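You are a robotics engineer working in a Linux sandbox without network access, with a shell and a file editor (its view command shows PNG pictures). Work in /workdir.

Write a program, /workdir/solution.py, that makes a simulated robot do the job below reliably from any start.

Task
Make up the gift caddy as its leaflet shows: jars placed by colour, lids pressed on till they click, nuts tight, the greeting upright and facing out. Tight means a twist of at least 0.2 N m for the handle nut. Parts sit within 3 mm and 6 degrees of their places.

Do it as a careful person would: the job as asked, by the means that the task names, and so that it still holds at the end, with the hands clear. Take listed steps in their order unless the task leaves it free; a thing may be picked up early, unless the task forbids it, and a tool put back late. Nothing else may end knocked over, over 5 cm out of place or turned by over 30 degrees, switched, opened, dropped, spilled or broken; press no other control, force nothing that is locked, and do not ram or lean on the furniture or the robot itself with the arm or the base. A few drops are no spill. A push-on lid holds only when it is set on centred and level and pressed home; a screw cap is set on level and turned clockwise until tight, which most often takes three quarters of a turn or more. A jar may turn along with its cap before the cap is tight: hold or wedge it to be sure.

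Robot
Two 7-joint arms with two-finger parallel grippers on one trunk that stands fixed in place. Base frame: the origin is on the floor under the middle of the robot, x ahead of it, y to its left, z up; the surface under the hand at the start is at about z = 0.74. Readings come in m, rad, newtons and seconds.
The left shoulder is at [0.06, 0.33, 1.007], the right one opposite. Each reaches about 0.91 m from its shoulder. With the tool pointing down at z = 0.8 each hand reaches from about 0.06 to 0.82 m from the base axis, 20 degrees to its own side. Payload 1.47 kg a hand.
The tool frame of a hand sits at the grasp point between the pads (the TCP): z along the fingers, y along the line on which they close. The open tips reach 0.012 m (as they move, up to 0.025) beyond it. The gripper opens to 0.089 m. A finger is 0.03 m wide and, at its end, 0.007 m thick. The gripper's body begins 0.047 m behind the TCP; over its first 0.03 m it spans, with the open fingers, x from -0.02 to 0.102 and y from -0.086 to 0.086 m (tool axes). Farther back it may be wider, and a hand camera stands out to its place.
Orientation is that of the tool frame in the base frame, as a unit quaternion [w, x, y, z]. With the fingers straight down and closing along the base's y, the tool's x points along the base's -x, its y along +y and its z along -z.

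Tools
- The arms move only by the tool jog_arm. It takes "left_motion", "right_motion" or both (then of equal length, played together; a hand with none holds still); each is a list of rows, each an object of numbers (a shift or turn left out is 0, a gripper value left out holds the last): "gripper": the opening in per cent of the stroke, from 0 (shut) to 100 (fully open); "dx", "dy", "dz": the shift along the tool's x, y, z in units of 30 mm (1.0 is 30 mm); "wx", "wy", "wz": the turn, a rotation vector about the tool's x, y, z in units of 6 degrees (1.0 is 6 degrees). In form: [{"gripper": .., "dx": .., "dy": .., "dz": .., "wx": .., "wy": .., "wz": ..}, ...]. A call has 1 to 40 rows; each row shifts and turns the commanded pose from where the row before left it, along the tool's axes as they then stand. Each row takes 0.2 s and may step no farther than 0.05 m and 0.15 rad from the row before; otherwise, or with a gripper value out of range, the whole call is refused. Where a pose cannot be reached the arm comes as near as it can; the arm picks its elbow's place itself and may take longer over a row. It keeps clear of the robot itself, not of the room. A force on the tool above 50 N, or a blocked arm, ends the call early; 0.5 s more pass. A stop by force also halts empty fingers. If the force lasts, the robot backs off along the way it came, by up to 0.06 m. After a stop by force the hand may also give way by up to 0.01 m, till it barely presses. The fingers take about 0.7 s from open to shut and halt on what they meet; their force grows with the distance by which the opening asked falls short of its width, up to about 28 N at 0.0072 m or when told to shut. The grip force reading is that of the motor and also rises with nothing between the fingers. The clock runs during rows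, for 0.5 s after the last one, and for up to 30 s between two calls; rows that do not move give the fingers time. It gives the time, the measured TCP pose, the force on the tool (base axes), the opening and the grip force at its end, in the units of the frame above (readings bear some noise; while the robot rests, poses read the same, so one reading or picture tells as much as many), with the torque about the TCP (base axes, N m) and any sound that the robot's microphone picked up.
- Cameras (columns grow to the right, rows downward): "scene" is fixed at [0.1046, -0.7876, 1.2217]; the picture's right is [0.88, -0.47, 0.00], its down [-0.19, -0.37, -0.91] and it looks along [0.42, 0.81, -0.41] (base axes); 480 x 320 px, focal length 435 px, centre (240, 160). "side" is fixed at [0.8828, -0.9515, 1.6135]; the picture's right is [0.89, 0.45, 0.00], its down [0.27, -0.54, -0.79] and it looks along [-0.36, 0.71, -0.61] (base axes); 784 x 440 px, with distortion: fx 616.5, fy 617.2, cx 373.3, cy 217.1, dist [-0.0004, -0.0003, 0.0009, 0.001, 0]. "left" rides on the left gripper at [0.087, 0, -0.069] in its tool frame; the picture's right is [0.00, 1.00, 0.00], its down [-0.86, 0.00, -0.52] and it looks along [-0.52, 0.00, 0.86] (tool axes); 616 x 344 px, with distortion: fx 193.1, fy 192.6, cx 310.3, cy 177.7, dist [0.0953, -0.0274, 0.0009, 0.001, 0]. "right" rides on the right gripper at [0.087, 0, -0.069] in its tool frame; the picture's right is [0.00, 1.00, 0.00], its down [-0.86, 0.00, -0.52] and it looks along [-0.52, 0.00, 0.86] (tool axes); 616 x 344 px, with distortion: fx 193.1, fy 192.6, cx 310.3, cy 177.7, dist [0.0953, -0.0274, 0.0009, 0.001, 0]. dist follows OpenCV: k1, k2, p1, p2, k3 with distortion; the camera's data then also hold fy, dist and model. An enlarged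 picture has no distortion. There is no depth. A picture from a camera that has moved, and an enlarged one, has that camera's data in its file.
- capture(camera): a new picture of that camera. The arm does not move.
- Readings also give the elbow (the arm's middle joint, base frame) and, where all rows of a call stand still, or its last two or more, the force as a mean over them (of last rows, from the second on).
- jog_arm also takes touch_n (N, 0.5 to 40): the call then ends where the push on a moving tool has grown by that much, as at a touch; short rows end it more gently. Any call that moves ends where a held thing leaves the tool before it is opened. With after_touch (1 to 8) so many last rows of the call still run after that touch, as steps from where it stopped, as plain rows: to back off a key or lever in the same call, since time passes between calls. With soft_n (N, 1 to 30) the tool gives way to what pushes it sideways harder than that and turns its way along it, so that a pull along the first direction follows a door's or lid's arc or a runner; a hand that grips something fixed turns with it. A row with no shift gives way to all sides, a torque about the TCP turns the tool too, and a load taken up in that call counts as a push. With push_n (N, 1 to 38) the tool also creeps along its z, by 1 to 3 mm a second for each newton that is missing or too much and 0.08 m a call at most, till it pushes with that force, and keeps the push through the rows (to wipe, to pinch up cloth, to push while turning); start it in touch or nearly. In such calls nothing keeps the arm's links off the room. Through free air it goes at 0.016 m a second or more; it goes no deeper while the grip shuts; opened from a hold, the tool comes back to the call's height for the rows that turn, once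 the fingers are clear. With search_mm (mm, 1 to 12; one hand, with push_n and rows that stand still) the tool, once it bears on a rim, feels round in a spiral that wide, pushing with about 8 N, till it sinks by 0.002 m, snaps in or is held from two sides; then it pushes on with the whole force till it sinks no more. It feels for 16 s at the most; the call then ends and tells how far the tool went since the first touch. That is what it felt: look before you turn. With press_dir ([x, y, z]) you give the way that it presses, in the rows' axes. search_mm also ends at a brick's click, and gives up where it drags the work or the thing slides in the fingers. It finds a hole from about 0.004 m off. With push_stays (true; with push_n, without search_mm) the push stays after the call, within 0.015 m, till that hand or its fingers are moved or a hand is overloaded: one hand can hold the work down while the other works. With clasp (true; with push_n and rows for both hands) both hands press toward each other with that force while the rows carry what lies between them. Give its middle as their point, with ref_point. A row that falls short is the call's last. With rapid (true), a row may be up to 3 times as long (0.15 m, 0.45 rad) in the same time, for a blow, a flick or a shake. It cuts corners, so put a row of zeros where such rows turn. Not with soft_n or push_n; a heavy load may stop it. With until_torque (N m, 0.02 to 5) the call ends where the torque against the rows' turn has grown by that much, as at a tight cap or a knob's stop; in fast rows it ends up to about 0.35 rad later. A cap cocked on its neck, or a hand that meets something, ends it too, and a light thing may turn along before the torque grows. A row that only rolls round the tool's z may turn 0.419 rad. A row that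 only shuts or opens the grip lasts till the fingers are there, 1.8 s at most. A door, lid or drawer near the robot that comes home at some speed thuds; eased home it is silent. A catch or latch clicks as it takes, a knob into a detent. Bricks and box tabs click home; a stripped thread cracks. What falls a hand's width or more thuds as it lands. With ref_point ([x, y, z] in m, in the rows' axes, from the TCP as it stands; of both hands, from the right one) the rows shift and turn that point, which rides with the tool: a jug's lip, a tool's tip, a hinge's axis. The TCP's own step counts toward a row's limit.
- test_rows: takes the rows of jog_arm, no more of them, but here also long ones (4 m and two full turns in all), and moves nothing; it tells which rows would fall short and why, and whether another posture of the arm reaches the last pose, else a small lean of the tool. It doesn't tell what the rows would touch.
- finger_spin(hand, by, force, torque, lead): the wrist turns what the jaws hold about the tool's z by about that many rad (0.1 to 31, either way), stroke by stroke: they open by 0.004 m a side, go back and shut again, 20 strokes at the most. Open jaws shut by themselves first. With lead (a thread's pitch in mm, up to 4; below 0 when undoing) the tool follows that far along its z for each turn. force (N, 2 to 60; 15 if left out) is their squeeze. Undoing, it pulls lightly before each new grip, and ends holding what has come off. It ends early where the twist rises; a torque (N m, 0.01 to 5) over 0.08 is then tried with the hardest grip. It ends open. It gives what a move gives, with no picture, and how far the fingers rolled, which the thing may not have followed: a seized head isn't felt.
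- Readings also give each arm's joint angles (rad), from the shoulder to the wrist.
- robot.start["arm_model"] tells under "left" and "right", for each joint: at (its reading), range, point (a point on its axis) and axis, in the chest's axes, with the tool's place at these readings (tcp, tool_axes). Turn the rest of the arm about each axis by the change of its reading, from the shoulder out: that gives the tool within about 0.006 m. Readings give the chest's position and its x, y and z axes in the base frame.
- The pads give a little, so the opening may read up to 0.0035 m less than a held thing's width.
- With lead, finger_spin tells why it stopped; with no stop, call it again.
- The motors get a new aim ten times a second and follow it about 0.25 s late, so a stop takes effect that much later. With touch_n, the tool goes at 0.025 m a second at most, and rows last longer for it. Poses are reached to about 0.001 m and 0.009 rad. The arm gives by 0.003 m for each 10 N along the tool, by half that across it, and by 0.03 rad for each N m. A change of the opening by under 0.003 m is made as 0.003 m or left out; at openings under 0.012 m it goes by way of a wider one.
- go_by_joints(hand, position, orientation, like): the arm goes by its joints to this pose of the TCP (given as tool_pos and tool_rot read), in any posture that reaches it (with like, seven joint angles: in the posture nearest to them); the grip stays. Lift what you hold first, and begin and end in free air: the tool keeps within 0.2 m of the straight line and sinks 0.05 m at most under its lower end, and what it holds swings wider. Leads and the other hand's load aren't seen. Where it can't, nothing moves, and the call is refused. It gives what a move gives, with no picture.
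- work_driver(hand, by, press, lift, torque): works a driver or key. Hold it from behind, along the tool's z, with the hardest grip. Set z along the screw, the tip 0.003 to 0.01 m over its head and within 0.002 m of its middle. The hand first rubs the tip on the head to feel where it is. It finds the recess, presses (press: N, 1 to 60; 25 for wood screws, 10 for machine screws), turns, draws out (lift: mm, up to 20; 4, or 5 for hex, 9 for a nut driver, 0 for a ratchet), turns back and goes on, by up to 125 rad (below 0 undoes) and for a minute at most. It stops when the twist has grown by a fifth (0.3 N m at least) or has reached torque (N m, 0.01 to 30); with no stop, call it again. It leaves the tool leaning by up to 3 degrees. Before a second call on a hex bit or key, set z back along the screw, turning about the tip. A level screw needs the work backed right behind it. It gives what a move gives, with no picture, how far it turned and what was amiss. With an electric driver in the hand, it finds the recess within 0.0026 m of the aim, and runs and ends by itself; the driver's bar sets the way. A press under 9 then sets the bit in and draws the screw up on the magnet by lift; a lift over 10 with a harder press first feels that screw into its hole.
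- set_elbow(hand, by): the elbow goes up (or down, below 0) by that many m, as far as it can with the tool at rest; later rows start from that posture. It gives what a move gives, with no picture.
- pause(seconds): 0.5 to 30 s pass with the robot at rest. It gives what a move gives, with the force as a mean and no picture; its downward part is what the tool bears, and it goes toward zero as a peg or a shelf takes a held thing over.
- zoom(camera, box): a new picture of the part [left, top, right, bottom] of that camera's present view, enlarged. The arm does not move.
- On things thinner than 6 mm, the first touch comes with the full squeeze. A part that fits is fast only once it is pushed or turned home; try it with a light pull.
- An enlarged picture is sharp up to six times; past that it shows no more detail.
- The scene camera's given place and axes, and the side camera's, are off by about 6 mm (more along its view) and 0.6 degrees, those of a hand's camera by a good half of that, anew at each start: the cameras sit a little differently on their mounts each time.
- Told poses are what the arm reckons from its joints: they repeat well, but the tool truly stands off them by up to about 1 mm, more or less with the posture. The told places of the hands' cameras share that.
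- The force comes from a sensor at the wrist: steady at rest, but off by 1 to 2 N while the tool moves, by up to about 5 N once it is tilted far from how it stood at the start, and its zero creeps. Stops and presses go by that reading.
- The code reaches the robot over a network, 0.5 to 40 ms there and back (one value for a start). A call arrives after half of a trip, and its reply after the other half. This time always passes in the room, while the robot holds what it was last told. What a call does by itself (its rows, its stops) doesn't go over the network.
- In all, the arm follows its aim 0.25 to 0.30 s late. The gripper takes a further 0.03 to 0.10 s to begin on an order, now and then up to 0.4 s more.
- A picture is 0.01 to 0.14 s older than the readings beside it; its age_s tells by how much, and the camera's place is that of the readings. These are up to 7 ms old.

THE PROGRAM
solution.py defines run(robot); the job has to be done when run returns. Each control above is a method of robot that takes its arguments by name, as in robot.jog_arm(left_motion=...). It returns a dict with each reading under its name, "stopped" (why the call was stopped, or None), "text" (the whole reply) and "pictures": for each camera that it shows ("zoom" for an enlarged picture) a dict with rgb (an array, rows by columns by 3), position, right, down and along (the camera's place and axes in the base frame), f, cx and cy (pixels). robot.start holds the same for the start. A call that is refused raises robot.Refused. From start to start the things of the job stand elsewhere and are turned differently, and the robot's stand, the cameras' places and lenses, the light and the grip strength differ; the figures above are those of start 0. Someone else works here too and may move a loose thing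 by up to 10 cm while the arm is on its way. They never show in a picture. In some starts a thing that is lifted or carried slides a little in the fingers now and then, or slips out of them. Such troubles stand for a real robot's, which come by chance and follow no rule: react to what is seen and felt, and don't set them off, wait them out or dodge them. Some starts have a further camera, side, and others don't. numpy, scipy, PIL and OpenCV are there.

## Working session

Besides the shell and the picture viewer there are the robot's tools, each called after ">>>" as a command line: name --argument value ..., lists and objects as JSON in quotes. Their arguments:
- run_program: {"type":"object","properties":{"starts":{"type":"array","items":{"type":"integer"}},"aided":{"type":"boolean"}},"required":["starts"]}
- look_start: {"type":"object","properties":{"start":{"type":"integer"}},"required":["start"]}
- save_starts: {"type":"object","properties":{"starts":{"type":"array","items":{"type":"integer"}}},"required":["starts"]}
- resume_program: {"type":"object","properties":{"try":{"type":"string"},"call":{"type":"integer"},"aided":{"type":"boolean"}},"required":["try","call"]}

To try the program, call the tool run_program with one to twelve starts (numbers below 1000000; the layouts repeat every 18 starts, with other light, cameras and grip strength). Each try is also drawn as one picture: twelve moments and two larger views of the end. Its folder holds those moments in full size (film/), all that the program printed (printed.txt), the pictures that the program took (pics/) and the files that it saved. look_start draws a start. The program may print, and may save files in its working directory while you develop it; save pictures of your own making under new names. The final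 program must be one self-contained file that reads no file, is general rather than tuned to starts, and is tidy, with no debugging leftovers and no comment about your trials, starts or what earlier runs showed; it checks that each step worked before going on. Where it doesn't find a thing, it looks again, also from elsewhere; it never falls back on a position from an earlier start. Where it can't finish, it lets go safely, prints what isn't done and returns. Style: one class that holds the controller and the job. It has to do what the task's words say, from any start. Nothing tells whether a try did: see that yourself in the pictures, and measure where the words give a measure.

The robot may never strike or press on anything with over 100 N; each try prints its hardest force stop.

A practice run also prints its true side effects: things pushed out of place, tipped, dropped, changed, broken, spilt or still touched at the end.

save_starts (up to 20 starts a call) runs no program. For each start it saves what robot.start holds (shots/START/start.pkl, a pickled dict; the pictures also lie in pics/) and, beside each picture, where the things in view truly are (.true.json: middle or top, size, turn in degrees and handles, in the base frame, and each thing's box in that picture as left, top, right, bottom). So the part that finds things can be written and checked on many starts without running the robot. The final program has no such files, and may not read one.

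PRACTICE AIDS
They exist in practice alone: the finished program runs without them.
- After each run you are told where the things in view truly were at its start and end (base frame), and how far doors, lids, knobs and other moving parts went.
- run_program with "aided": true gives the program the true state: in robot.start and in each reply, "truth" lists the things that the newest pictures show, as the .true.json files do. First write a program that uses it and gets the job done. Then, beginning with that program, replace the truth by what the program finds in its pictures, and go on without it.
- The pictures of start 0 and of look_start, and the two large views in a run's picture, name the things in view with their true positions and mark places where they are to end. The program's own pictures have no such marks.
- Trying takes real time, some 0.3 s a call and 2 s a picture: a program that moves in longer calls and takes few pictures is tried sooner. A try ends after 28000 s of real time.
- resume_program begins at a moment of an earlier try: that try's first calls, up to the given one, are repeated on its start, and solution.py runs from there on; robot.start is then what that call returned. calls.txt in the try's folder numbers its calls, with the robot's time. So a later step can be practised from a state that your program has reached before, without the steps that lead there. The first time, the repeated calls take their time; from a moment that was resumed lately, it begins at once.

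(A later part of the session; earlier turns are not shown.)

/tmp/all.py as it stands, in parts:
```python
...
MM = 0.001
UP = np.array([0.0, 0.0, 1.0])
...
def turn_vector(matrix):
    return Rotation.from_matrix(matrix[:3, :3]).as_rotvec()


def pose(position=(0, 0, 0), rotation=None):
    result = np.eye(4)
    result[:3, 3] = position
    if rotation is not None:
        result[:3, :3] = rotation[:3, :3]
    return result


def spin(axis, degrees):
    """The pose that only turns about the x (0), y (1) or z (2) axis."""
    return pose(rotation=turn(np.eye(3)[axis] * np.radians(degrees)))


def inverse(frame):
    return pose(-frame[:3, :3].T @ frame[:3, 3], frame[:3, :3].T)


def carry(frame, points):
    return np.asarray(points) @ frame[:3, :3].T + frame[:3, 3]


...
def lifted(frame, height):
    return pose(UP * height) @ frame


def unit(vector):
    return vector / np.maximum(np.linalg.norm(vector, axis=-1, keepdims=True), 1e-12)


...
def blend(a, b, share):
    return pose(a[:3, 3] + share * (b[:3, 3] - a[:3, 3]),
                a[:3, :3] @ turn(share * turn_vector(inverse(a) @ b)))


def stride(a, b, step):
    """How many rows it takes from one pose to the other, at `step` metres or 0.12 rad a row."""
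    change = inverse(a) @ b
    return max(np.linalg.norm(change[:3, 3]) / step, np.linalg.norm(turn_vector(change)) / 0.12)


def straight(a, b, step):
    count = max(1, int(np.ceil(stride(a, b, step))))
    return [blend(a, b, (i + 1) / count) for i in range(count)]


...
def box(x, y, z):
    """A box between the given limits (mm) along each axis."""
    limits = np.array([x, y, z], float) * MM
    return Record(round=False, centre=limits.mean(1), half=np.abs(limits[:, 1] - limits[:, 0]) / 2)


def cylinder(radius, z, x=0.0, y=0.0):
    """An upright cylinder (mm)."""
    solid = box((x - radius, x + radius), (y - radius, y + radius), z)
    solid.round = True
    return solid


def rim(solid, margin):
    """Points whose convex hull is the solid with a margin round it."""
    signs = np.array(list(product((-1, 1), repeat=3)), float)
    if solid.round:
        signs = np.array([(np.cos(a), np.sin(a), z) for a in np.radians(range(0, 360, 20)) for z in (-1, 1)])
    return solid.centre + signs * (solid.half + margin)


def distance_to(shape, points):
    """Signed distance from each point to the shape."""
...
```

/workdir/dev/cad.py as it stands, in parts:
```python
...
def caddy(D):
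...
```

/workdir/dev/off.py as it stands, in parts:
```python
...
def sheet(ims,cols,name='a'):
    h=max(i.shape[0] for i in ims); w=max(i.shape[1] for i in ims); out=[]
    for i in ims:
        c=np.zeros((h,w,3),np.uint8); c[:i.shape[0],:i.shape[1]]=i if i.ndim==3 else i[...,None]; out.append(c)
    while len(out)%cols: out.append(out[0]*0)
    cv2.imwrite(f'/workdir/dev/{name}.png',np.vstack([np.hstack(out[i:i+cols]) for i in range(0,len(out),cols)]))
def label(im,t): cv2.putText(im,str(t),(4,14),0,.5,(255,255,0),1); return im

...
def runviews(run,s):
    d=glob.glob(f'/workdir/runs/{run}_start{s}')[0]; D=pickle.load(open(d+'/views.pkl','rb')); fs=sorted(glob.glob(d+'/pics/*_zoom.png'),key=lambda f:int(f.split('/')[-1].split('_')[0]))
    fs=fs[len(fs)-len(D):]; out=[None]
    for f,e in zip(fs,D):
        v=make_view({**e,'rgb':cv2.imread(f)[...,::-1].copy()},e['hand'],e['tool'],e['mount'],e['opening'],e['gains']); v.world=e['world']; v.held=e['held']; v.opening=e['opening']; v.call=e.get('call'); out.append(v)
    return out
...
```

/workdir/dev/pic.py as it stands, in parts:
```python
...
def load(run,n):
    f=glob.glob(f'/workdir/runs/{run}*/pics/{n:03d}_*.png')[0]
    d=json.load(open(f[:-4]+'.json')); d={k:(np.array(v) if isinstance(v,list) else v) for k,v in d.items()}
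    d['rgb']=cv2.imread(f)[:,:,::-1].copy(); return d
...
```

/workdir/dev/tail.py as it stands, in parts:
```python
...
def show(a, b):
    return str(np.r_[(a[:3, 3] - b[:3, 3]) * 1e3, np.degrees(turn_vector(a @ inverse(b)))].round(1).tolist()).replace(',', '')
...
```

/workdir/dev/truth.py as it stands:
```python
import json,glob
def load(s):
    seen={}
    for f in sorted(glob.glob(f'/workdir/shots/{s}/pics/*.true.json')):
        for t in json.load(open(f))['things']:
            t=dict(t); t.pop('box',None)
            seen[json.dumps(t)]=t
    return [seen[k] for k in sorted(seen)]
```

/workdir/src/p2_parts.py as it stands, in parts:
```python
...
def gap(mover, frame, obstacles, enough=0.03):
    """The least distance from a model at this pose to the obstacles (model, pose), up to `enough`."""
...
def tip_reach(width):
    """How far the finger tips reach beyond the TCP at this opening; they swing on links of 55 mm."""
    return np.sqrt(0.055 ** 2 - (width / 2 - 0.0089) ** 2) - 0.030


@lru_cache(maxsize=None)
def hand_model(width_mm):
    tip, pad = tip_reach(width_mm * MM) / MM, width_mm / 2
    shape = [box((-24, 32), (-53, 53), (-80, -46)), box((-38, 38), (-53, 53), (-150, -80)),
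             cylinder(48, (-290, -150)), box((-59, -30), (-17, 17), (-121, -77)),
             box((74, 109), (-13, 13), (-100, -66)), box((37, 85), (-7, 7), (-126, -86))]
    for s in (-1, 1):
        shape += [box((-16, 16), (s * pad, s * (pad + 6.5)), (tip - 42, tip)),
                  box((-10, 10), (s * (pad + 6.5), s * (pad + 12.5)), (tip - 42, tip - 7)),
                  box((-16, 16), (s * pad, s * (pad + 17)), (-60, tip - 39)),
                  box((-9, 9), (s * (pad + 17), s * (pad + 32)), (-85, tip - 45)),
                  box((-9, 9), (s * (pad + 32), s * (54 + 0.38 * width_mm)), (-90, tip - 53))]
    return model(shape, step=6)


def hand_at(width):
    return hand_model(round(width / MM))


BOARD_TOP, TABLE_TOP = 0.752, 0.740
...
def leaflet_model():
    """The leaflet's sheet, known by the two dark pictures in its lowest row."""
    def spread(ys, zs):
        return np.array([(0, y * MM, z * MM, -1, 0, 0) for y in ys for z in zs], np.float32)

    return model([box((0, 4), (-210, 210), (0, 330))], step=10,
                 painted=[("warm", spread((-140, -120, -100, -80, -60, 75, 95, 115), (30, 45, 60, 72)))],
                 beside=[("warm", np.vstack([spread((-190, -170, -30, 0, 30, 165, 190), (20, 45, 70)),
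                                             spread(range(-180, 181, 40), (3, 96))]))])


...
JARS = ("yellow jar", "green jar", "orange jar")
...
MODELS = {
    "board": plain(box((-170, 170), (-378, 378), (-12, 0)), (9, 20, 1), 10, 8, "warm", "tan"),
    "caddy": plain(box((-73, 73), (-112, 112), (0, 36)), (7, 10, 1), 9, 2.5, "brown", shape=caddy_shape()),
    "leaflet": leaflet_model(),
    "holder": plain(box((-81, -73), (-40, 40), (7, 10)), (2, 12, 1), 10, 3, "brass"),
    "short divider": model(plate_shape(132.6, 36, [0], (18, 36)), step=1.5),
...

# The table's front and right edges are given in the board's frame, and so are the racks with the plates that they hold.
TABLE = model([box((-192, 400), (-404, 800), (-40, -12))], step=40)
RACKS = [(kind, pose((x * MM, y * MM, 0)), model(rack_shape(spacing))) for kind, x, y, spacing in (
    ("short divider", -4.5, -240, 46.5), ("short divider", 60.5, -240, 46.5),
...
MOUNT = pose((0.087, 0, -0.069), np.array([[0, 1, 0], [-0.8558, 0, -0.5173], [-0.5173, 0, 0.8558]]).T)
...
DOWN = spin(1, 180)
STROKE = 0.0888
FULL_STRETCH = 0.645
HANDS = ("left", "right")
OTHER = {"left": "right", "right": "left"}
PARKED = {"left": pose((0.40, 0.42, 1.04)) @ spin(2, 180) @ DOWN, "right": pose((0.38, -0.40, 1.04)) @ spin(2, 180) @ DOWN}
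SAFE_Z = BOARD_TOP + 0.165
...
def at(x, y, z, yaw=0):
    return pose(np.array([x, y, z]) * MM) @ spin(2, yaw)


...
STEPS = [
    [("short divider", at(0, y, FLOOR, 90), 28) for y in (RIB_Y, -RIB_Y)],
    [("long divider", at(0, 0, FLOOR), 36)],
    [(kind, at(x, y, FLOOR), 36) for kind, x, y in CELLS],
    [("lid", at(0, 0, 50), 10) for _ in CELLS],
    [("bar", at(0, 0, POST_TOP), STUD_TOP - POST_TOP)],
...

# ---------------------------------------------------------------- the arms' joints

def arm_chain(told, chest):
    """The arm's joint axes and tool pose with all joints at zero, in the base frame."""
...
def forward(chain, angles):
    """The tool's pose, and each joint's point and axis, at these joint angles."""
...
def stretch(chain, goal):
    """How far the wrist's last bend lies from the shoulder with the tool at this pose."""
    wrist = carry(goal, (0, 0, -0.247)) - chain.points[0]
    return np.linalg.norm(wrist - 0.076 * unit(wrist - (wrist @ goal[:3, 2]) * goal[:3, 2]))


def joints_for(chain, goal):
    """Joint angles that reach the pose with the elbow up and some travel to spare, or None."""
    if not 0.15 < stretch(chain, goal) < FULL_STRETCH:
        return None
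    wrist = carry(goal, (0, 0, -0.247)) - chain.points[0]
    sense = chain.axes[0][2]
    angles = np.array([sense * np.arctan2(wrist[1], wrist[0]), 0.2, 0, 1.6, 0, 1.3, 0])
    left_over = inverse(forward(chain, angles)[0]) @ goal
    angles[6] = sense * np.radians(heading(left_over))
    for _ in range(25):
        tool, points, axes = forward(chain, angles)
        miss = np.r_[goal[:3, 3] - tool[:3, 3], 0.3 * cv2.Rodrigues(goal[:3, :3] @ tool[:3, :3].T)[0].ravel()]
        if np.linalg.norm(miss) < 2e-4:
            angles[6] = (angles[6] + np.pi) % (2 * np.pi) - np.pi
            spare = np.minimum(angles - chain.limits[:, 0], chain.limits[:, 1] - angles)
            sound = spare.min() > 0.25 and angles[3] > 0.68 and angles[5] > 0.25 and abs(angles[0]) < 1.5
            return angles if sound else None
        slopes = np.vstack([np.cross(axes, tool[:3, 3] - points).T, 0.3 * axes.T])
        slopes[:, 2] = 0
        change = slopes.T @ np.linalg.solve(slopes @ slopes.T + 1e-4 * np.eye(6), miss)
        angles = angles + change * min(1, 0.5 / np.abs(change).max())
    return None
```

View /workdir/dev/a.png

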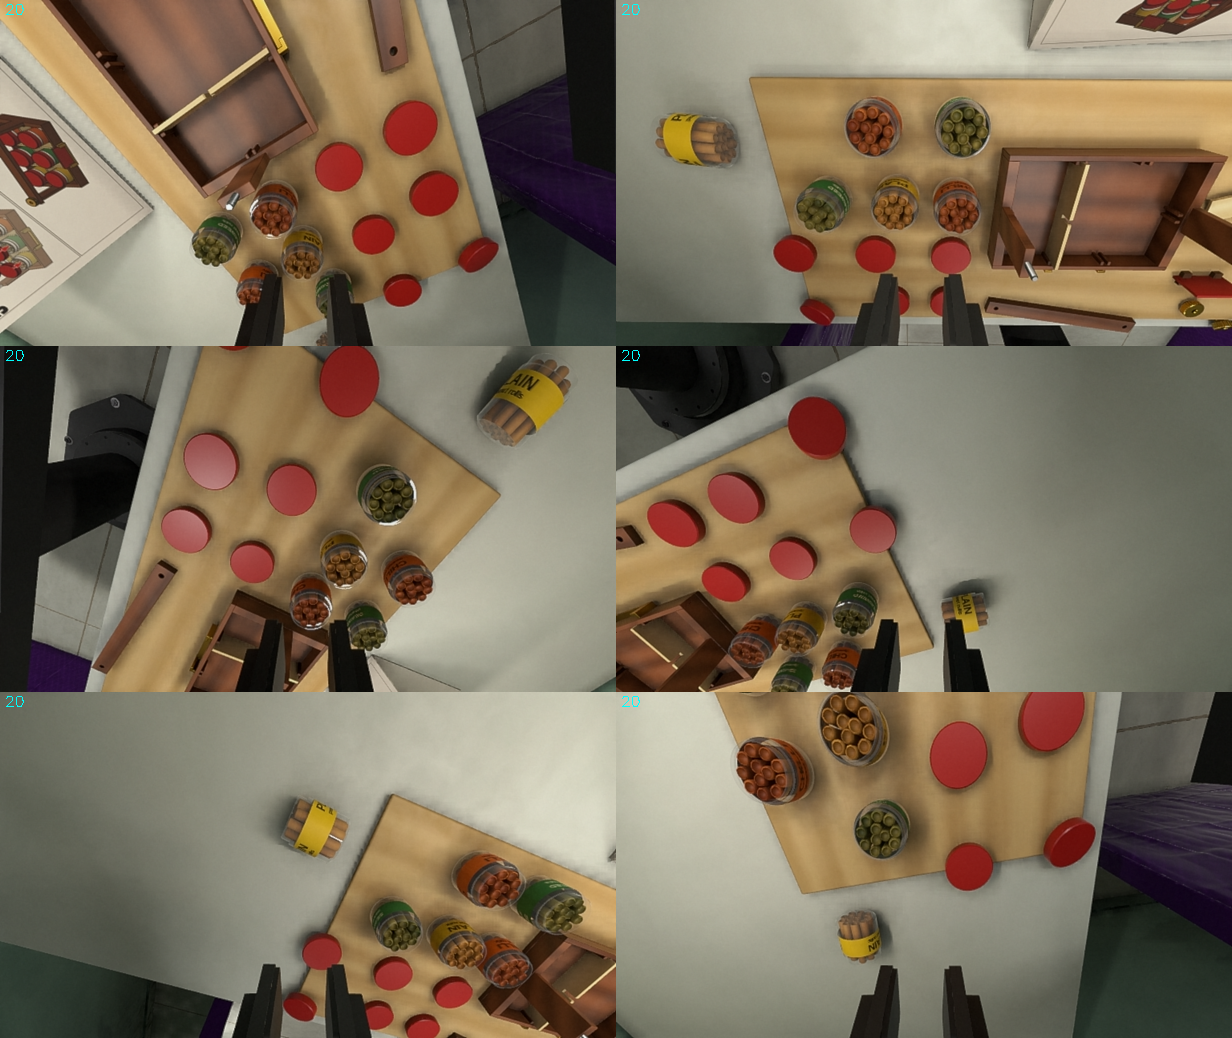

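```bash
cd /workdir/dev && cat > t.py <<'EOF'
from off import *
ims=[]
V=runviews('019',20)
for i in (54,59): ims.append(label(V[i].rgb[...,::-1].copy(),i))
V=runviews('019',28)
k=[i for i,v in enumerate(V) if v and v.held and v.held[0].startswith('plaque')][0]
for i in (k-2,len(V)-1): ims.append(label(V[i].rgb[...,::-1].copy(),i))
sheet(ims,2)
EOF
python3 t.py
```

```text
(no output)
```

View /workdir/dev/a.png

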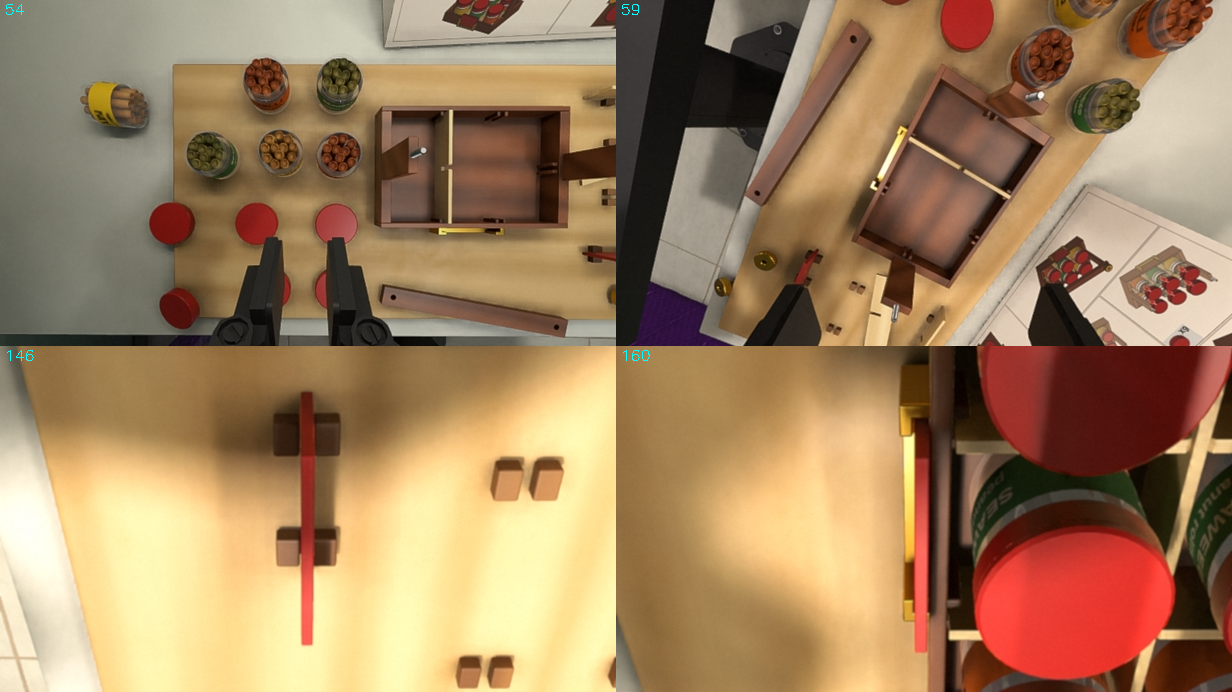

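```bash
cd /workdir && python3 - <<'EOF'
import re
p='src/p2_parts.py'; s=open(p).read()
s=s.replace('''cylinder(48, (-290, -150)), box((-59, -30), (-17, 17), (-121, -77)),''','''cylinder(48, (-200, -150)), cylinder(80, (-300, -200)), box((-59, -30), (-17, 17), (-121, -77)),''')
s=s.replace('''    return model([box((0, 4), (-210, 210), (0, 330))], step=10,''','''    return model([box((0, 4), (-210, 210), (z, z + 30)) for z in range(0, 330, 30)], step=10,''')
s=s.replace('''# The table's front and right edges are given in the board's frame, and so are the racks with the plates that they hold.
TABLE = model([box((-192, 400), (-404, 800), (-40, -12))], step=40)
''','''# In the board's frame: the table; the partition, shelf, cabinet and walls round it; the racks and the plates that they hold.
TABLE = model([box((-198, 600), (-412, 870), (-40, -12))], step=40)
ROOM = [box((-1500, -337), (464, 515), (-752, 350)), box((-238, 700), (678, 900), (545, 900)),
        box((240, 700), (-420, 900), (586, 1200)), box((-2000, 700), (870, 1000), (-752, 2000)),
        box((600, 700), (-2000, 1000), (-752, 2000))]
''')
a=s.index('PARKED = '); b=s.index('def at(')
s=s[:a]+'''SIDE = {"left": 1, "right": -1}
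SAFE_Z = BOARD_TOP + 0.165
NARROW, WIDE = 0.007, 0.012  # The fingers' slack in and outside the caddy.
ROUND = (*JARS, "lid", "nut")


'''+s[b:]
a=s.index('@lru_cache(maxsize=None)\ndef grasps'); b=s.index("# ---------------------------------------------------------------- the arms' joints")
s=s[:a]+'''def flip(kind, axis):
    """The half turn about an axis through the thing's middle."""
    return pose(MODELS[kind].middle) @ spin(axis, 180) @ pose(-MODELS[kind].middle)


@lru_cache(maxsize=None)
def symmetries(kind):
    """The turns that leave a thing as it was."""
    turns = [spin(2, yaw) for yaw in range(0, 360, 10 if kind in ROUND else 360 if kind == "plaque" else 180)]
    return turns + [turned @ flip(kind, 1) for turned in turns if kind in ("bar", "nut")]


def likenesses(kind):
    """The turns that leave a thing's bulk as it was, but not the thing: where its notch, mouth or greeting lies."""
    return [pose()] + [flip(kind, axis) for axis in {"plaque": (0, 1, 2), "bar": (), "nut": ()}.get(kind, (1,))]


def pinches(kind):
    """The ways to pinch a thing across its x, and across its z with its x turned up.

    Each is (offset along its y, height of the finger tips, tilt about the line on which they close,
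    further depth, cost), in mm and degrees. In the second list the heights count from the thing's middle.
    """
    def both(values):
        return sorted({side * value for value in values for side in (-1, 1)})

    def corner(tilt):
        return 16 * abs(np.sin(np.radians(tilt)))

    if kind in JARS:
        ways = ((39, 0, 0, 0), (42, 10, 0, 1), (33, 20, 0, 2), (29, 32, 3, 3), (29, 45, 7, 3.5), (28, 56, 9, 4),
                (28, 75, 12, 3.5), (28, 90, 14, 3), (28, 90, 8, 5), (17, 90, 14, 4))
        return [(0, height, tilt, depth, cost) for height, size, depth, cost in ways for tilt in both([size])], \\
            [(0, 0, 0, 0, 5), (0, 13, 0, 0, 7)]
    if kind in ("lid", "nut"):
        ways = [(0, 3, 0, 0, 0), (0, 5, 0, 0, 0.3), (0, 8, 0, 0, 2)]
        ways += [(0, 2 + corner(tilt), tilt, 0, abs(tilt) / 12) for tilt in both((10, 20))]
        ways += [(6 * np.sign(tilt), 2 + corner(tilt), tilt, 0, 4) for tilt in both((35, 50))]
        return ways + [(0, 7, tilt, 9, 3 + (90 - abs(tilt)) / 30) for tilt in both((65, 90))], []
    if kind == "bar":
        return [(offset, height + corner(tilt), tilt, 0, abs(tilt) / 15 + abs(abs(offset) - 40) / 30 + height / 8)
                for offset in both((0, 40, 70, 95)) for height, tilts in ((2.5, (0, 10, 20)), (6, (0,))) for tilt in both(tilts)], \\
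            [(offset, -8 + corner(tilt), tilt, 0, 1 + abs(tilt) / 15 + abs(offset) / 60)
             for offset in both((0, 40, 80)) for tilt in both((0, 20))]
    offsets = both({"short divider": (0, 20, 38, 56), "long divider": (0, 10, 50, 66, 88), "plaque": (0, 15, 31)}[kind])
    if kind == "plaque":
        ways = [(offset, 36.5 + abs(tilt) / 6, tilt, 0, abs(tilt) / 15) for offset in (-31, 31) for tilt in both((0, 12))]
        ways += [(offset, 28, tilt, 0, 2 + abs(tilt) / 15) for offset in offsets for tilt in both((0, 25))]
    else:
        ways = [(offset, 19, tilt, 0, abs(tilt) / 15 + abs(offset) / 30) for offset in offsets for tilt in both((0, 13, 25, 36))]
        ways += [(offset, 27, 0, 0, 2 + abs(offset) / 30) for offset in offsets]
    return ways, [(offset, height + corner(tilt), tilt, 0, 1.5 + height / 6 + abs(tilt) / 15 + abs(offset) / 60)
                  for offset in offsets for height, tilt in ((-7, 0), (-1, 0), (-7, -20), (-7, 20))]


@lru_cache(maxsize=None)
def grasps(kind):
    """The ways to hold a thing, best first: the tool's pose in the thing's frame, and the width between the pads."""
    model, found = MODELS[kind], []
    for axis, origin, ways in zip((0, 2), (pose(), pose(model.middle) @ spin(1, 90)), pinches(kind)):
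        width = 2 * model.half[axis]
        for offset, height, tilt, depth, cost in ways:
            frame = origin @ at(0, offset, height, 90) @ spin(1, tilt) @ DOWN @ pose((0, 0, depth * MM - tip_reach(width)))
            if gap(hand_at(width + WIDE), frame, [(model, pose())]) > 0.004:
                found += [Record(frame=turned @ frame, width=width, cost=cost) for turned in likenesses(kind)]
    return sorted(found, key=lambda grasp: grasp.cost)


# ---------------------------------------------------------------- room to move

def lowest(bodies, frame):
    """The height of the lowest point of the bodies (model, pose in the tool's frame) with the tool at this pose."""
    return min(carry(frame @ place, body.hull)[:, 2].min() for body, place in bodies)


def skyline(obstacles):
    """A function that tells how far some points must rise to pass over the obstacles and the board with room to spare."""
    corner, cell = np.array([-0.3, -1.0]), 0.004
    heights = np.full((550, 450), BOARD_TOP, np.float32)
    solids = [carry(frame, rim(solid, 0)) for other, frame in obstacles for solid in other.shape]
    for points in sorted(solids, key=lambda points: points[:, 2].max()):
        cells = np.round((points[:, :2] - corner) / cell).astype(np.int32)
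        cv2.fillConvexPoly(heights, cv2.convexHull(cells), max(float(points[:, 2].max()), BOARD_TOP))
    heights = cv2.dilate(heights, cv2.getStructuringElement(cv2.MORPH_ELLIPSE, (7, 7))) + 0.018

    def wanting(points):
        cells = np.clip(np.round((points[..., :2] - corner) / cell).astype(int), 0, (449, 549))
        return (heights[cells[..., 1], cells[..., 0]] - points[..., 2]).max(-1)

    return wanting


'''+s[b:]
s=s.replace('''def joints_for(chain, goal):
    """Joint angles that reach the pose with the elbow up and some travel to spare, or None."""''','''def arm_clear(chain, angles, board):
    """Whether the arm keeps well off the room at these joint angles."""
    tool, points, _ = forward(chain, angles)
    shoulder, elbow, wrist, flange = points[[1, 3, 5, 6]]
    spots = [(shoulder + elbow) / 2, elbow, (elbow + wrist) / 2, wrist, flange, tool[:3, 3], (tool @ MOUNT)[:3, 3]]
    return board is None or (distance_to(ROOM, carry(inverse(board), spots)) > (0.08, 0.135, 0.11, 0.1, 0.08, 0.08, 0.05)).all()


def joints_for(chain, goal, swing=0.0):
    """Joint angles that reach the pose with some travel to spare, or None. The elbow is up, and aside by the swing."""''')
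s=s.replace("0.2, 0, 1.6, 0, 1.3, 0])","0.2, swing, 1.6, 0, 1.3, 0])")
open(p,'w').write(s)
EOF
cat > src/p5_control.py <<'EOF'
# ---------------------------------------------------------------- the controller and the job

class CaddyJob:
    """Drives the two arms through the leaflet's steps. A step that goes wrong raises RuntimeError."""

    def __init__(self, robot):
        self.robot = robot
        self.state = robot.start
        chest = pose(self.state["chest position"])
        self.chains = {hand: arm_chain(self.state["arm_model"][hand], chest) for hand in HANDS}
        self.aim = {hand: self.tool(hand) for hand in HANDS}
        self.aim_exact = dict.fromkeys(HANDS, False)
        self.mount = dict.fromkeys(HANDS, MOUNT)
        self.gains = {}
        self.held = dict.fromkeys(HANDS)
        self.board = Record(name="board", model=MODELS["board"], frame=None)
        self.caddy = Record(name="caddy", model=MODELS["caddy"], frame=None)
        self.leaflet = Record(name="leaflet", model=MODELS["leaflet"], frame=None)
        self.racks = []
        self.things = [Record(name=f"{kind} {i}", kind=kind, model=MODELS[kind], frame=None, home=None, studied=False,
                              last_seen=None, grasp=None, in_hand=None, tries=0, refusals=0)
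                       for i, (kind, _, _) in enumerate(sum(STEPS, []))]
        self.steps = [[Record(name=f"place {i}", kind=kind, anchor=self.caddy, home=home, entry=entry * MM, thing=None)
                       for i, (kind, home, entry) in enumerate(step)] for step in STEPS]
        for cell, place in zip(self.steps[2], self.steps[3]):
            place.cell = cell
        self.failures = Counter()
        self.plans = {}

    # ------------------------------------------------------------ readings and the room

    def call(self, control, **arguments):
        """Use one of the robot's controls, and notice if a hand has lost its load. Returns why it stopped, or None."""
        try:
            self.state = getattr(self.robot, control)(**arguments)
        except self.robot.Refused as refusal:
            raise RuntimeError(f"{control} was refused: {refusal}") from None
        stopped = self.state["stopped"]
        for hand, thing in self.held.items():
            if thing and ("left the tool" in (stopped or "") or self.opening(hand) < max(thing.grasp.width - 0.008, MM)):
                self.lose_aim(hand)
                thing.last_seen = carry(self.tool(hand) @ thing.in_hand, thing.model.middle)
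                self.held[hand] = thing.frame = None
                raise RuntimeError(f"the {thing.kind} slipped out")
        return stopped

    def tool(self, hand):
        w, x, y, z = self.state[hand + "_tool_rot"]
        return pose(self.state[hand + "_tool_pos"], Rotation.from_quat([x, y, z, w]).as_matrix())

    def opening(self, hand):
        return self.state[hand + "_opening"]

    def joints(self, hand):
        return np.array(self.state[hand + "_joint angles"])

    def bodies(self, hand, frame=pose()):
        """The hand and what it holds, each with its pose in the tool's frame, or with the tool at the given pose."""
        thing = self.held[hand]
        return [(hand_at(self.opening(hand)), frame)] + ([(thing.model, frame @ thing.in_hand)] if thing else [])

    def supports(self):
        return [(self.board.model, self.board.frame), (TABLE, self.board.frame)]

    def obstacles(self, *without):
        """What stands on the board and the table, as far as it is known."""
        return [(thing.model, thing.frame) for thing in (self.caddy, self.leaflet, *self.racks, *self.things)
                if thing.frame is not None and thing not in without and thing not in self.held.values()]

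    def place_caddy(self, frame):
        self.caddy.frame = frame
        for thing in self.things:
            if thing.home is not None:
                thing.frame = frame @ thing.home

    # ------------------------------------------------------------ moving

    def jog(self, hand, poses, **options):
        """Lead the tool through the poses, one row each. Returns why it stopped, or None."""
        for first in range(0, len(poses), 40):
            way, rows = [self.aim[hand], *poses[first:first + 40]], []
            for before, after in zip(way, way[1:]):
                step = inverse(before) @ after
                values = np.r_[step[:3, 3] / 0.03, turn_vector(step) / np.radians(6)].round(7)
                rows.append(dict(zip(("dx", "dy", "dz", "wx", "wy", "wz"), map(float, values))))
            stopped = self.call("jog_arm", **{hand + "_motion": rows}, **options)
            self.aim[hand] = way[-1]
            if stopped:
                self.lose_aim(hand)
                if "row's line" in stopped:
                    line = [blend(a, b, share) for a, b in zip(way, way[1:]) for share in np.linspace(0, 1, 21)]
                    self.aim[hand] = min(line, key=lambda frame: stride(frame, self.aim[hand], 0.005))
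                return stopped
        return None

    def lose_aim(self, hand):
        self.aim[hand], self.aim_exact[hand] = self.tool(hand), False

    def through(self, hand, waypoints, step=0.025):
        """The poses of the rows that lead straight from one waypoint to the next."""
        return [frame for a, b in zip([self.aim[hand], *waypoints], waypoints) for frame in straight(a, b, step)]

    def move(self, hand, *waypoints, step=0.025, settle=3):
        """Go through free air from waypoint to waypoint, and let the arm come to rest."""
        stopped = self.jog(hand, self.through(hand, waypoints, step) + [waypoints[-1]] * settle)
        if stopped:
            raise RuntimeError(stopped)
        if np.linalg.norm(self.tool(hand)[:3, 3] - waypoints[-1][:3, 3]) > 0.005:
            self.lose_aim(hand)
            raise RuntimeError(f"the {hand} hand fell short")

    def creep(self, hand, *waypoints, step=0.02):
        """Go from waypoint to waypoint, ready to stop at a touch."""
        if self.jog(hand, self.through(hand, waypoints, step) + [waypoints[-1]] * 3, touch_n=8):
            raise RuntimeError("something is in the way")

    def arrive(self, hand, goal):
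        """Bring the tool exactly to a pose close by. Returns the shift by which its aim had to be put off for that.

        The motors leave out small steps, so each try comes from a little farther off.
        """
        shift = pose()
        for _ in range(3):
            self.move(hand, shift @ lifted(goal, 0.004) @ spin(2, 1.6), shift @ goal, step=0.012)
            miss = (goal - self.tool(hand))[:3, 3] * (1, 1, 0)
            print("ARRIVE", show(self.tool(hand), goal), end=" ")  # DEV
            if np.linalg.norm(miss) < 0.7 * MM:
                break
            shift = pose(0.8 * miss) @ shift
        return self.aim[hand] @ inverse(goal)

    def posture(self, hand, frame):
        """Joint angles that reach the pose with the arm clear of the room, or None."""
        for swing in SWINGS:
            angles = joints_for(self.chains[hand], frame, swing)
            if angles is not None and arm_clear(self.chains[hand], angles, self.board.frame):
                return angles
            if angles is None and not swing:
                break
        return None

    def set_posture(self, hand, swing):
        """Bring the elbow back to its place. Going by the joints also tells the exact pose that the arm is commanded to."""
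        goal = self.aim[hand]
        angles = joints_for(self.chains[hand], goal, swing)
        if angles is None or abs(angles[6] - self.joints(hand)[6]) > 2 \
                or (abs(self.joints(hand)[2] - swing) < 0.25 and (self.aim_exact[hand] or self.held[hand])):
            return
        x, y, z, w = map(float, Rotation.from_matrix(goal[:3, :3]).as_quat())
        stopped = self.call("go_by_joints", hand=hand, position=goal[:3, 3].tolist(), orientation=[w, x, y, z],
                            like=angles.tolist())
        self.aim_exact[hand] = True
        if stopped:
            self.lose_aim(hand)
            raise RuntimeError(stopped)

    def ladder(self, hand, frame, height):
        """Poses that lead from this one up by the height, drawn toward the shoulder where the arm needs it, or None."""
        chain = self.chains[hand]
        inward = unit((chain.points[0] - frame[:3, 3]) * (1, 1, 0))
        rungs, pull = [frame], 0.0
        for rise in np.linspace(0, height, int(np.ceil(max(height - MM, 0) / 0.02)) + 1)[1:]:
            while stretch(chain, pose(UP * rise + inward * pull) @ frame) > FULL_STRETCH - 0.003:
                pull += 0.003
                if pull > rise + 0.01:
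                    return None
            rungs.append(pose(UP * rise + inward * pull) @ frame)
        return rungs

    def way_out(self, hand, frame, fingers):
        """Poses that lead the empty hand from this one back along its fingers and up above everything, or None."""
        backed = frame @ pose((0, 0, -0.012 - 0.06 * abs(frame[2, 1])))
        rungs = self.ladder(hand, backed, SAFE_Z - lowest([(fingers, pose())], backed))
        return rungs and [frame, *rungs]

    def crossing(self, hand, goal, swing):
        """Poses that lead to the goal by an even change of the joints, or None."""
        chain = self.chains[hand]
        begin, end = (joints_for(chain, frame, swing) for frame in (self.aim[hand], goal))
        if end is None:
            return None
        if begin is None or abs(begin[6] - self.joints(hand)[6]) > 2:
            begin = self.joints(hand)
        errors = inverse(forward(chain, begin)[0]) @ self.aim[hand], inverse(forward(chain, end)[0]) @ goal
        return np.array([forward(chain, begin + (end - begin) * share)[0] @ blend(*errors, share)
                         for share in np.linspace(0, 1, 3 + int(np.abs(end - begin) @ (50, 50, 0, 30, 25, 25, 12)))])

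    def detours(self, hand, crossing):
        """The crossing as it is and bent to either side, each raised to pass over what is in its way; the best first.

        An empty hand keeps above everything. A load is carried as low as it can be, and over the board.
        """
        thing, wanting = self.held[hand], skyline(self.obstacles())
        points = np.vstack([carry(place, body.hull) for body, place in self.bodies(hand)])
        points = points @ crossing[:, :3, :3].transpose(0, 2, 1)
        floor = crossing[:, 2, 3].copy()
        if thing:
            floor[1:-1] = 0
        else:
            floor = np.maximum(floor, SAFE_Z - 0.002 - points[..., 2].min(1))
        shares, line = np.linspace(0, 1, len(crossing))[:, None], (crossing[-1] - crossing[0])[:3, 3]
        aside = unit(np.cross(UP, line)) if np.hypot(*line[:2]) > 0.02 else unit(crossing[0, :3, 3] * (1, 1, 0))
        offers = []
        for bend, skew in [(0, 1), *product((-0.04, 0.04, -0.08, 0.08, -0.13, 0.13), (0.5, 1, 2) if thing else (1,))]:
            way = crossing.copy()
            way[:, :3, 3] += bend * np.sin(np.pi * shares ** skew) * aside
            swept = points + way[:, None, :3, 3]
            run = np.r_[0, np.cumsum(np.linalg.norm(np.diff(swept[:, ::20, :2], axis=0), axis=2).mean(1))]
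            needed = np.maximum(way[:, 2, 3] + wanting(swept), floor)
            way[:, 2, 3] = (needed - np.abs(run[:, None] - run)).max(1)
            steps = np.linalg.norm(np.diff(np.vstack([crossing[0, :3, 3], way[:, :3, 3], crossing[-1, :3, 3]]), axis=0), axis=1)
            cost = steps.sum() * 0.03
            if thing:
                middles = way[:, :3, :3] @ carry(thing.in_hand, thing.model.middle) + way[:, :3, 3]
                brink = distance_to(TABLE.shape, carry(inverse(self.board.frame), middles - (0.07, 0.07, 0)) * (1, 1, 0) - 0.02 * UP)
                cost += (steps[1:] + steps[:-1]) / 2 @ (middles[:, 2] - BOARD_TOP + 3 * np.maximum(brink, 0))
            offers.append((cost, way))
        return [way for _, way in sorted(offers, key=lambda offer: offer[0])]

    def route(self, hand, goal, ahead):
        """The poses up, across and down to the goal, and a swing of the elbow that suits them and the poses ahead."""
        chain, bodies = self.chains[hand], self.bodies(hand)
        others = self.bodies(OTHER[hand], self.tool(OTHER[hand]))
        room = min(0.03, *(gap(body, end @ place, others) - 0.003 for end in (self.aim[hand], goal) for body, place in bodies))

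        def suits(frame, swing):
            angles = joints_for(chain, frame, swing)
            return angles is not None and arm_clear(chain, angles, self.board.frame)

        for swing in SWINGS:
            crossing = self.crossing(hand, goal, swing) if all(suits(frame, swing) for frame in (goal, *ahead)) else None
            for way in self.detours(hand, crossing) if crossing is not None else ():
                up, down = (self.ladder(hand, end, (top - end)[2, 3]) for end, top in ((self.aim[hand], way[0]), (goal, way[-1])))
                if up is None or down is None:
                    continue
                way[:, :3, 3] += np.linspace((up[-1] - way[0])[:3, 3], (down[-1] - way[-1])[:3, 3], len(way))
                if all(stretch(chain, frame) < FULL_STRETCH and suits(frame, swing) for frame in way[4::4]) \
                        and all(gap(body, frame @ place, others) >= room for frame in (*up, *way[::2], *down) for body, place in bodies):
                    return up, way, down[::-1], swing
        raise RuntimeError(f"no free way for the {hand} hand")

    def travel(self, hand, goal, ahead=()):
        """Bring the hand to a pose in free air. The elbow wanders as the wrist rolls, and is set back on the way."""
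        up, way, down, swing = self.route(hand, goal, ahead)
        step = 0.03 if self.held[hand] else 0.045
        rows = self.through(hand, up[1:2], 0.007) + up[2:] + up[1:][-1:] * 2
        if abs(self.joints(hand)[2] - swing) > 0.3:
            self.move(hand, *rows, up[-1], step=step, settle=0)
            self.set_posture(hand, swing)
            rows = []
        last = mark = way[0]
        for frame, following in zip(way[1:-1], way[2:]):
            if stride(last, following, step) > 1:
                rows.append(last := frame)
                if min(np.linalg.norm(turn_vector(inverse(frame) @ end)) for end in (mark, way[-1] @ spin(2, 0))) > 0.5 \
                        and np.linalg.norm(turn_vector(inverse(frame) @ mark)) > 1.1:
                    self.move(hand, *rows, step=step, settle=0)
                    self.set_posture(hand, swing)
                    rows, mark = [], frame
        self.move(hand, *rows, *down[:1] * (len(down) > 1), *down, step=step)
        self.set_posture(hand, swing)

    def park(self, hand, target=None, across=None):
        """Put the hand aside with its camera facing the target, and looking along `across` as far as it can."""
        board = np.array([0.55, 0.0]) if self.board.frame is None else self.board.frame[:2, 3]
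        target = np.r_[board, 0] if target is None else target
        offers = []
        for x in (0.3, 0.37, 0.45, 0.53, 0.61):
            spot = np.array([x, board[1] + 0.4 * SIDE[hand], 1.0])
            sight = unit((target - spot) * (1, 1, 0))
            frame = pose(spot) @ spin(2, np.degrees(np.arctan2(sight[1], sight[0]))) @ spin(1, -10) @ DOWN
            slant = 1 if across is None else abs(sight @ across)
            moved = np.linalg.norm(spot - self.aim[hand][:3, 3])
            if self.posture(hand, frame) is not None and gap(hand_at(STROKE), frame, self.obstacles()) >= 0.03:
                offers.append((0.1 * moved - min(slant, 0.4), moved, frame))
        for _, moved, frame in sorted(offers, key=lambda offer: offer[0])[:1]:
            if moved > 0.01 or np.linalg.norm(turn_vector(inverse(frame) @ self.aim[hand])) > 0.35:
                self.travel(hand, frame)

    def make_way(self, hand):
        """Get the other hand out of this one's way."""
        other = OTHER[hand]
        middle = 0.0 if self.board.frame is None else self.board.frame[1, 3]
        if abs(SIDE[other] * (self.tool(other)[1, 3] - middle) - 0.4) > 0.01:
            self.park(other)

    def set_grip(self, hand, width):
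        percent = float(np.clip(100 * width / STROKE, 0, 100))
        if self.call("jog_arm", **{hand + "_motion": [{"gripper": percent}, {}]}):
            self.lose_aim(hand)

EOF
sed -i 's/^SIDE = {"left": 1, "right": -1}/SIDE = {"left": 1, "right": -1}\nSWINGS = (0.0, -0.4, 0.4, -0.8, 0.8)/' src/p2_parts.py
grep -n "left the tool" runs/019_start*/printed.txt | head -3 | cut -c1-400; grep -h "fell\|short" runs/019_start2[0-9]/printed.txt | grep -v divider | head -3
python3 - <<'EOF'
import pickle
L=pickle.load(open('/workdir/runs/019_start22/log.pkl','rb'))
for n,name,kw,r in L:
    if 'left the tool' in (r.get('stopped') or ''): print(n,r['text'][:900])
for n,name,kw,r in L:
    if name=='zoom': print(r.keys()); break
EOF
```

```text
runs/019_start18/printed.txt:8:Setback: stopped in row 8 (right hand): the held thing left the tool; the commanded pose is now the measured one
runs/019_start18/printed.txt:71:Setback: stopped in row 1 (left hand): the held thing left the tool; the commanded pose is now the measured one
runs/019_start20/printed.txt:8:Setback: stopped in row 5 (left hand): the held thing left the tool; the commanded pose is now the measured one
Setback: the left hand fell short
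313 clock: 622.2
left_tool_pos: [0.6197, 0.2687, 0.9817]
left_tool_rot: [0.004, 0.996, -0.031, 0.087]
left_wrist_force: [-0.5, 0.2, 0.1]
left_mean force: [-0.46, 0.17, 0.3]
left_moment: [0.0, -0.06, 0.0]
left_opening: 0.0288
left_gripper_force: 2.7
left_joint angles: [0.108, 0.173, 0.005, 1.836, -0.01, 0.958, 0.056]
left_elbow: [0.1619, 0.3191, 1.2869]
right_tool_pos: [0.3798, -0.4001, 1.04]
right_tool_rot: [0.002, 1.0, 0.0, 0.0]
right_wrist_force: [0.1, 0.4, -0.3]
right_mean force: [0.12, 0.45, -0.25]
right_moment: [-0.05, 0.02, 0.0]
right_opening: 0.0129
right_gripper_force: 0.0
right_joint angles: [-0.199, -0.518, -0.012, 2.314, -0.009, 1.346, -0.208]
right_elbow: [-0.0381, -0.3111, 1.2871]
left joints allow a turn about the tool's z of: [3.142, -2.967]
chest position: [-0.0, 0.0002, 1.007]
chest axes: [[1.0, 0.0, 0.0], [0.0, 1.0, 0.0], [0.0, 0.0, 1.0]]
heard: thud
stopped in row 10 (left
dict_keys(['stopped', 'text', '1.01 times; it has an f, cx and cy of its own'])
```

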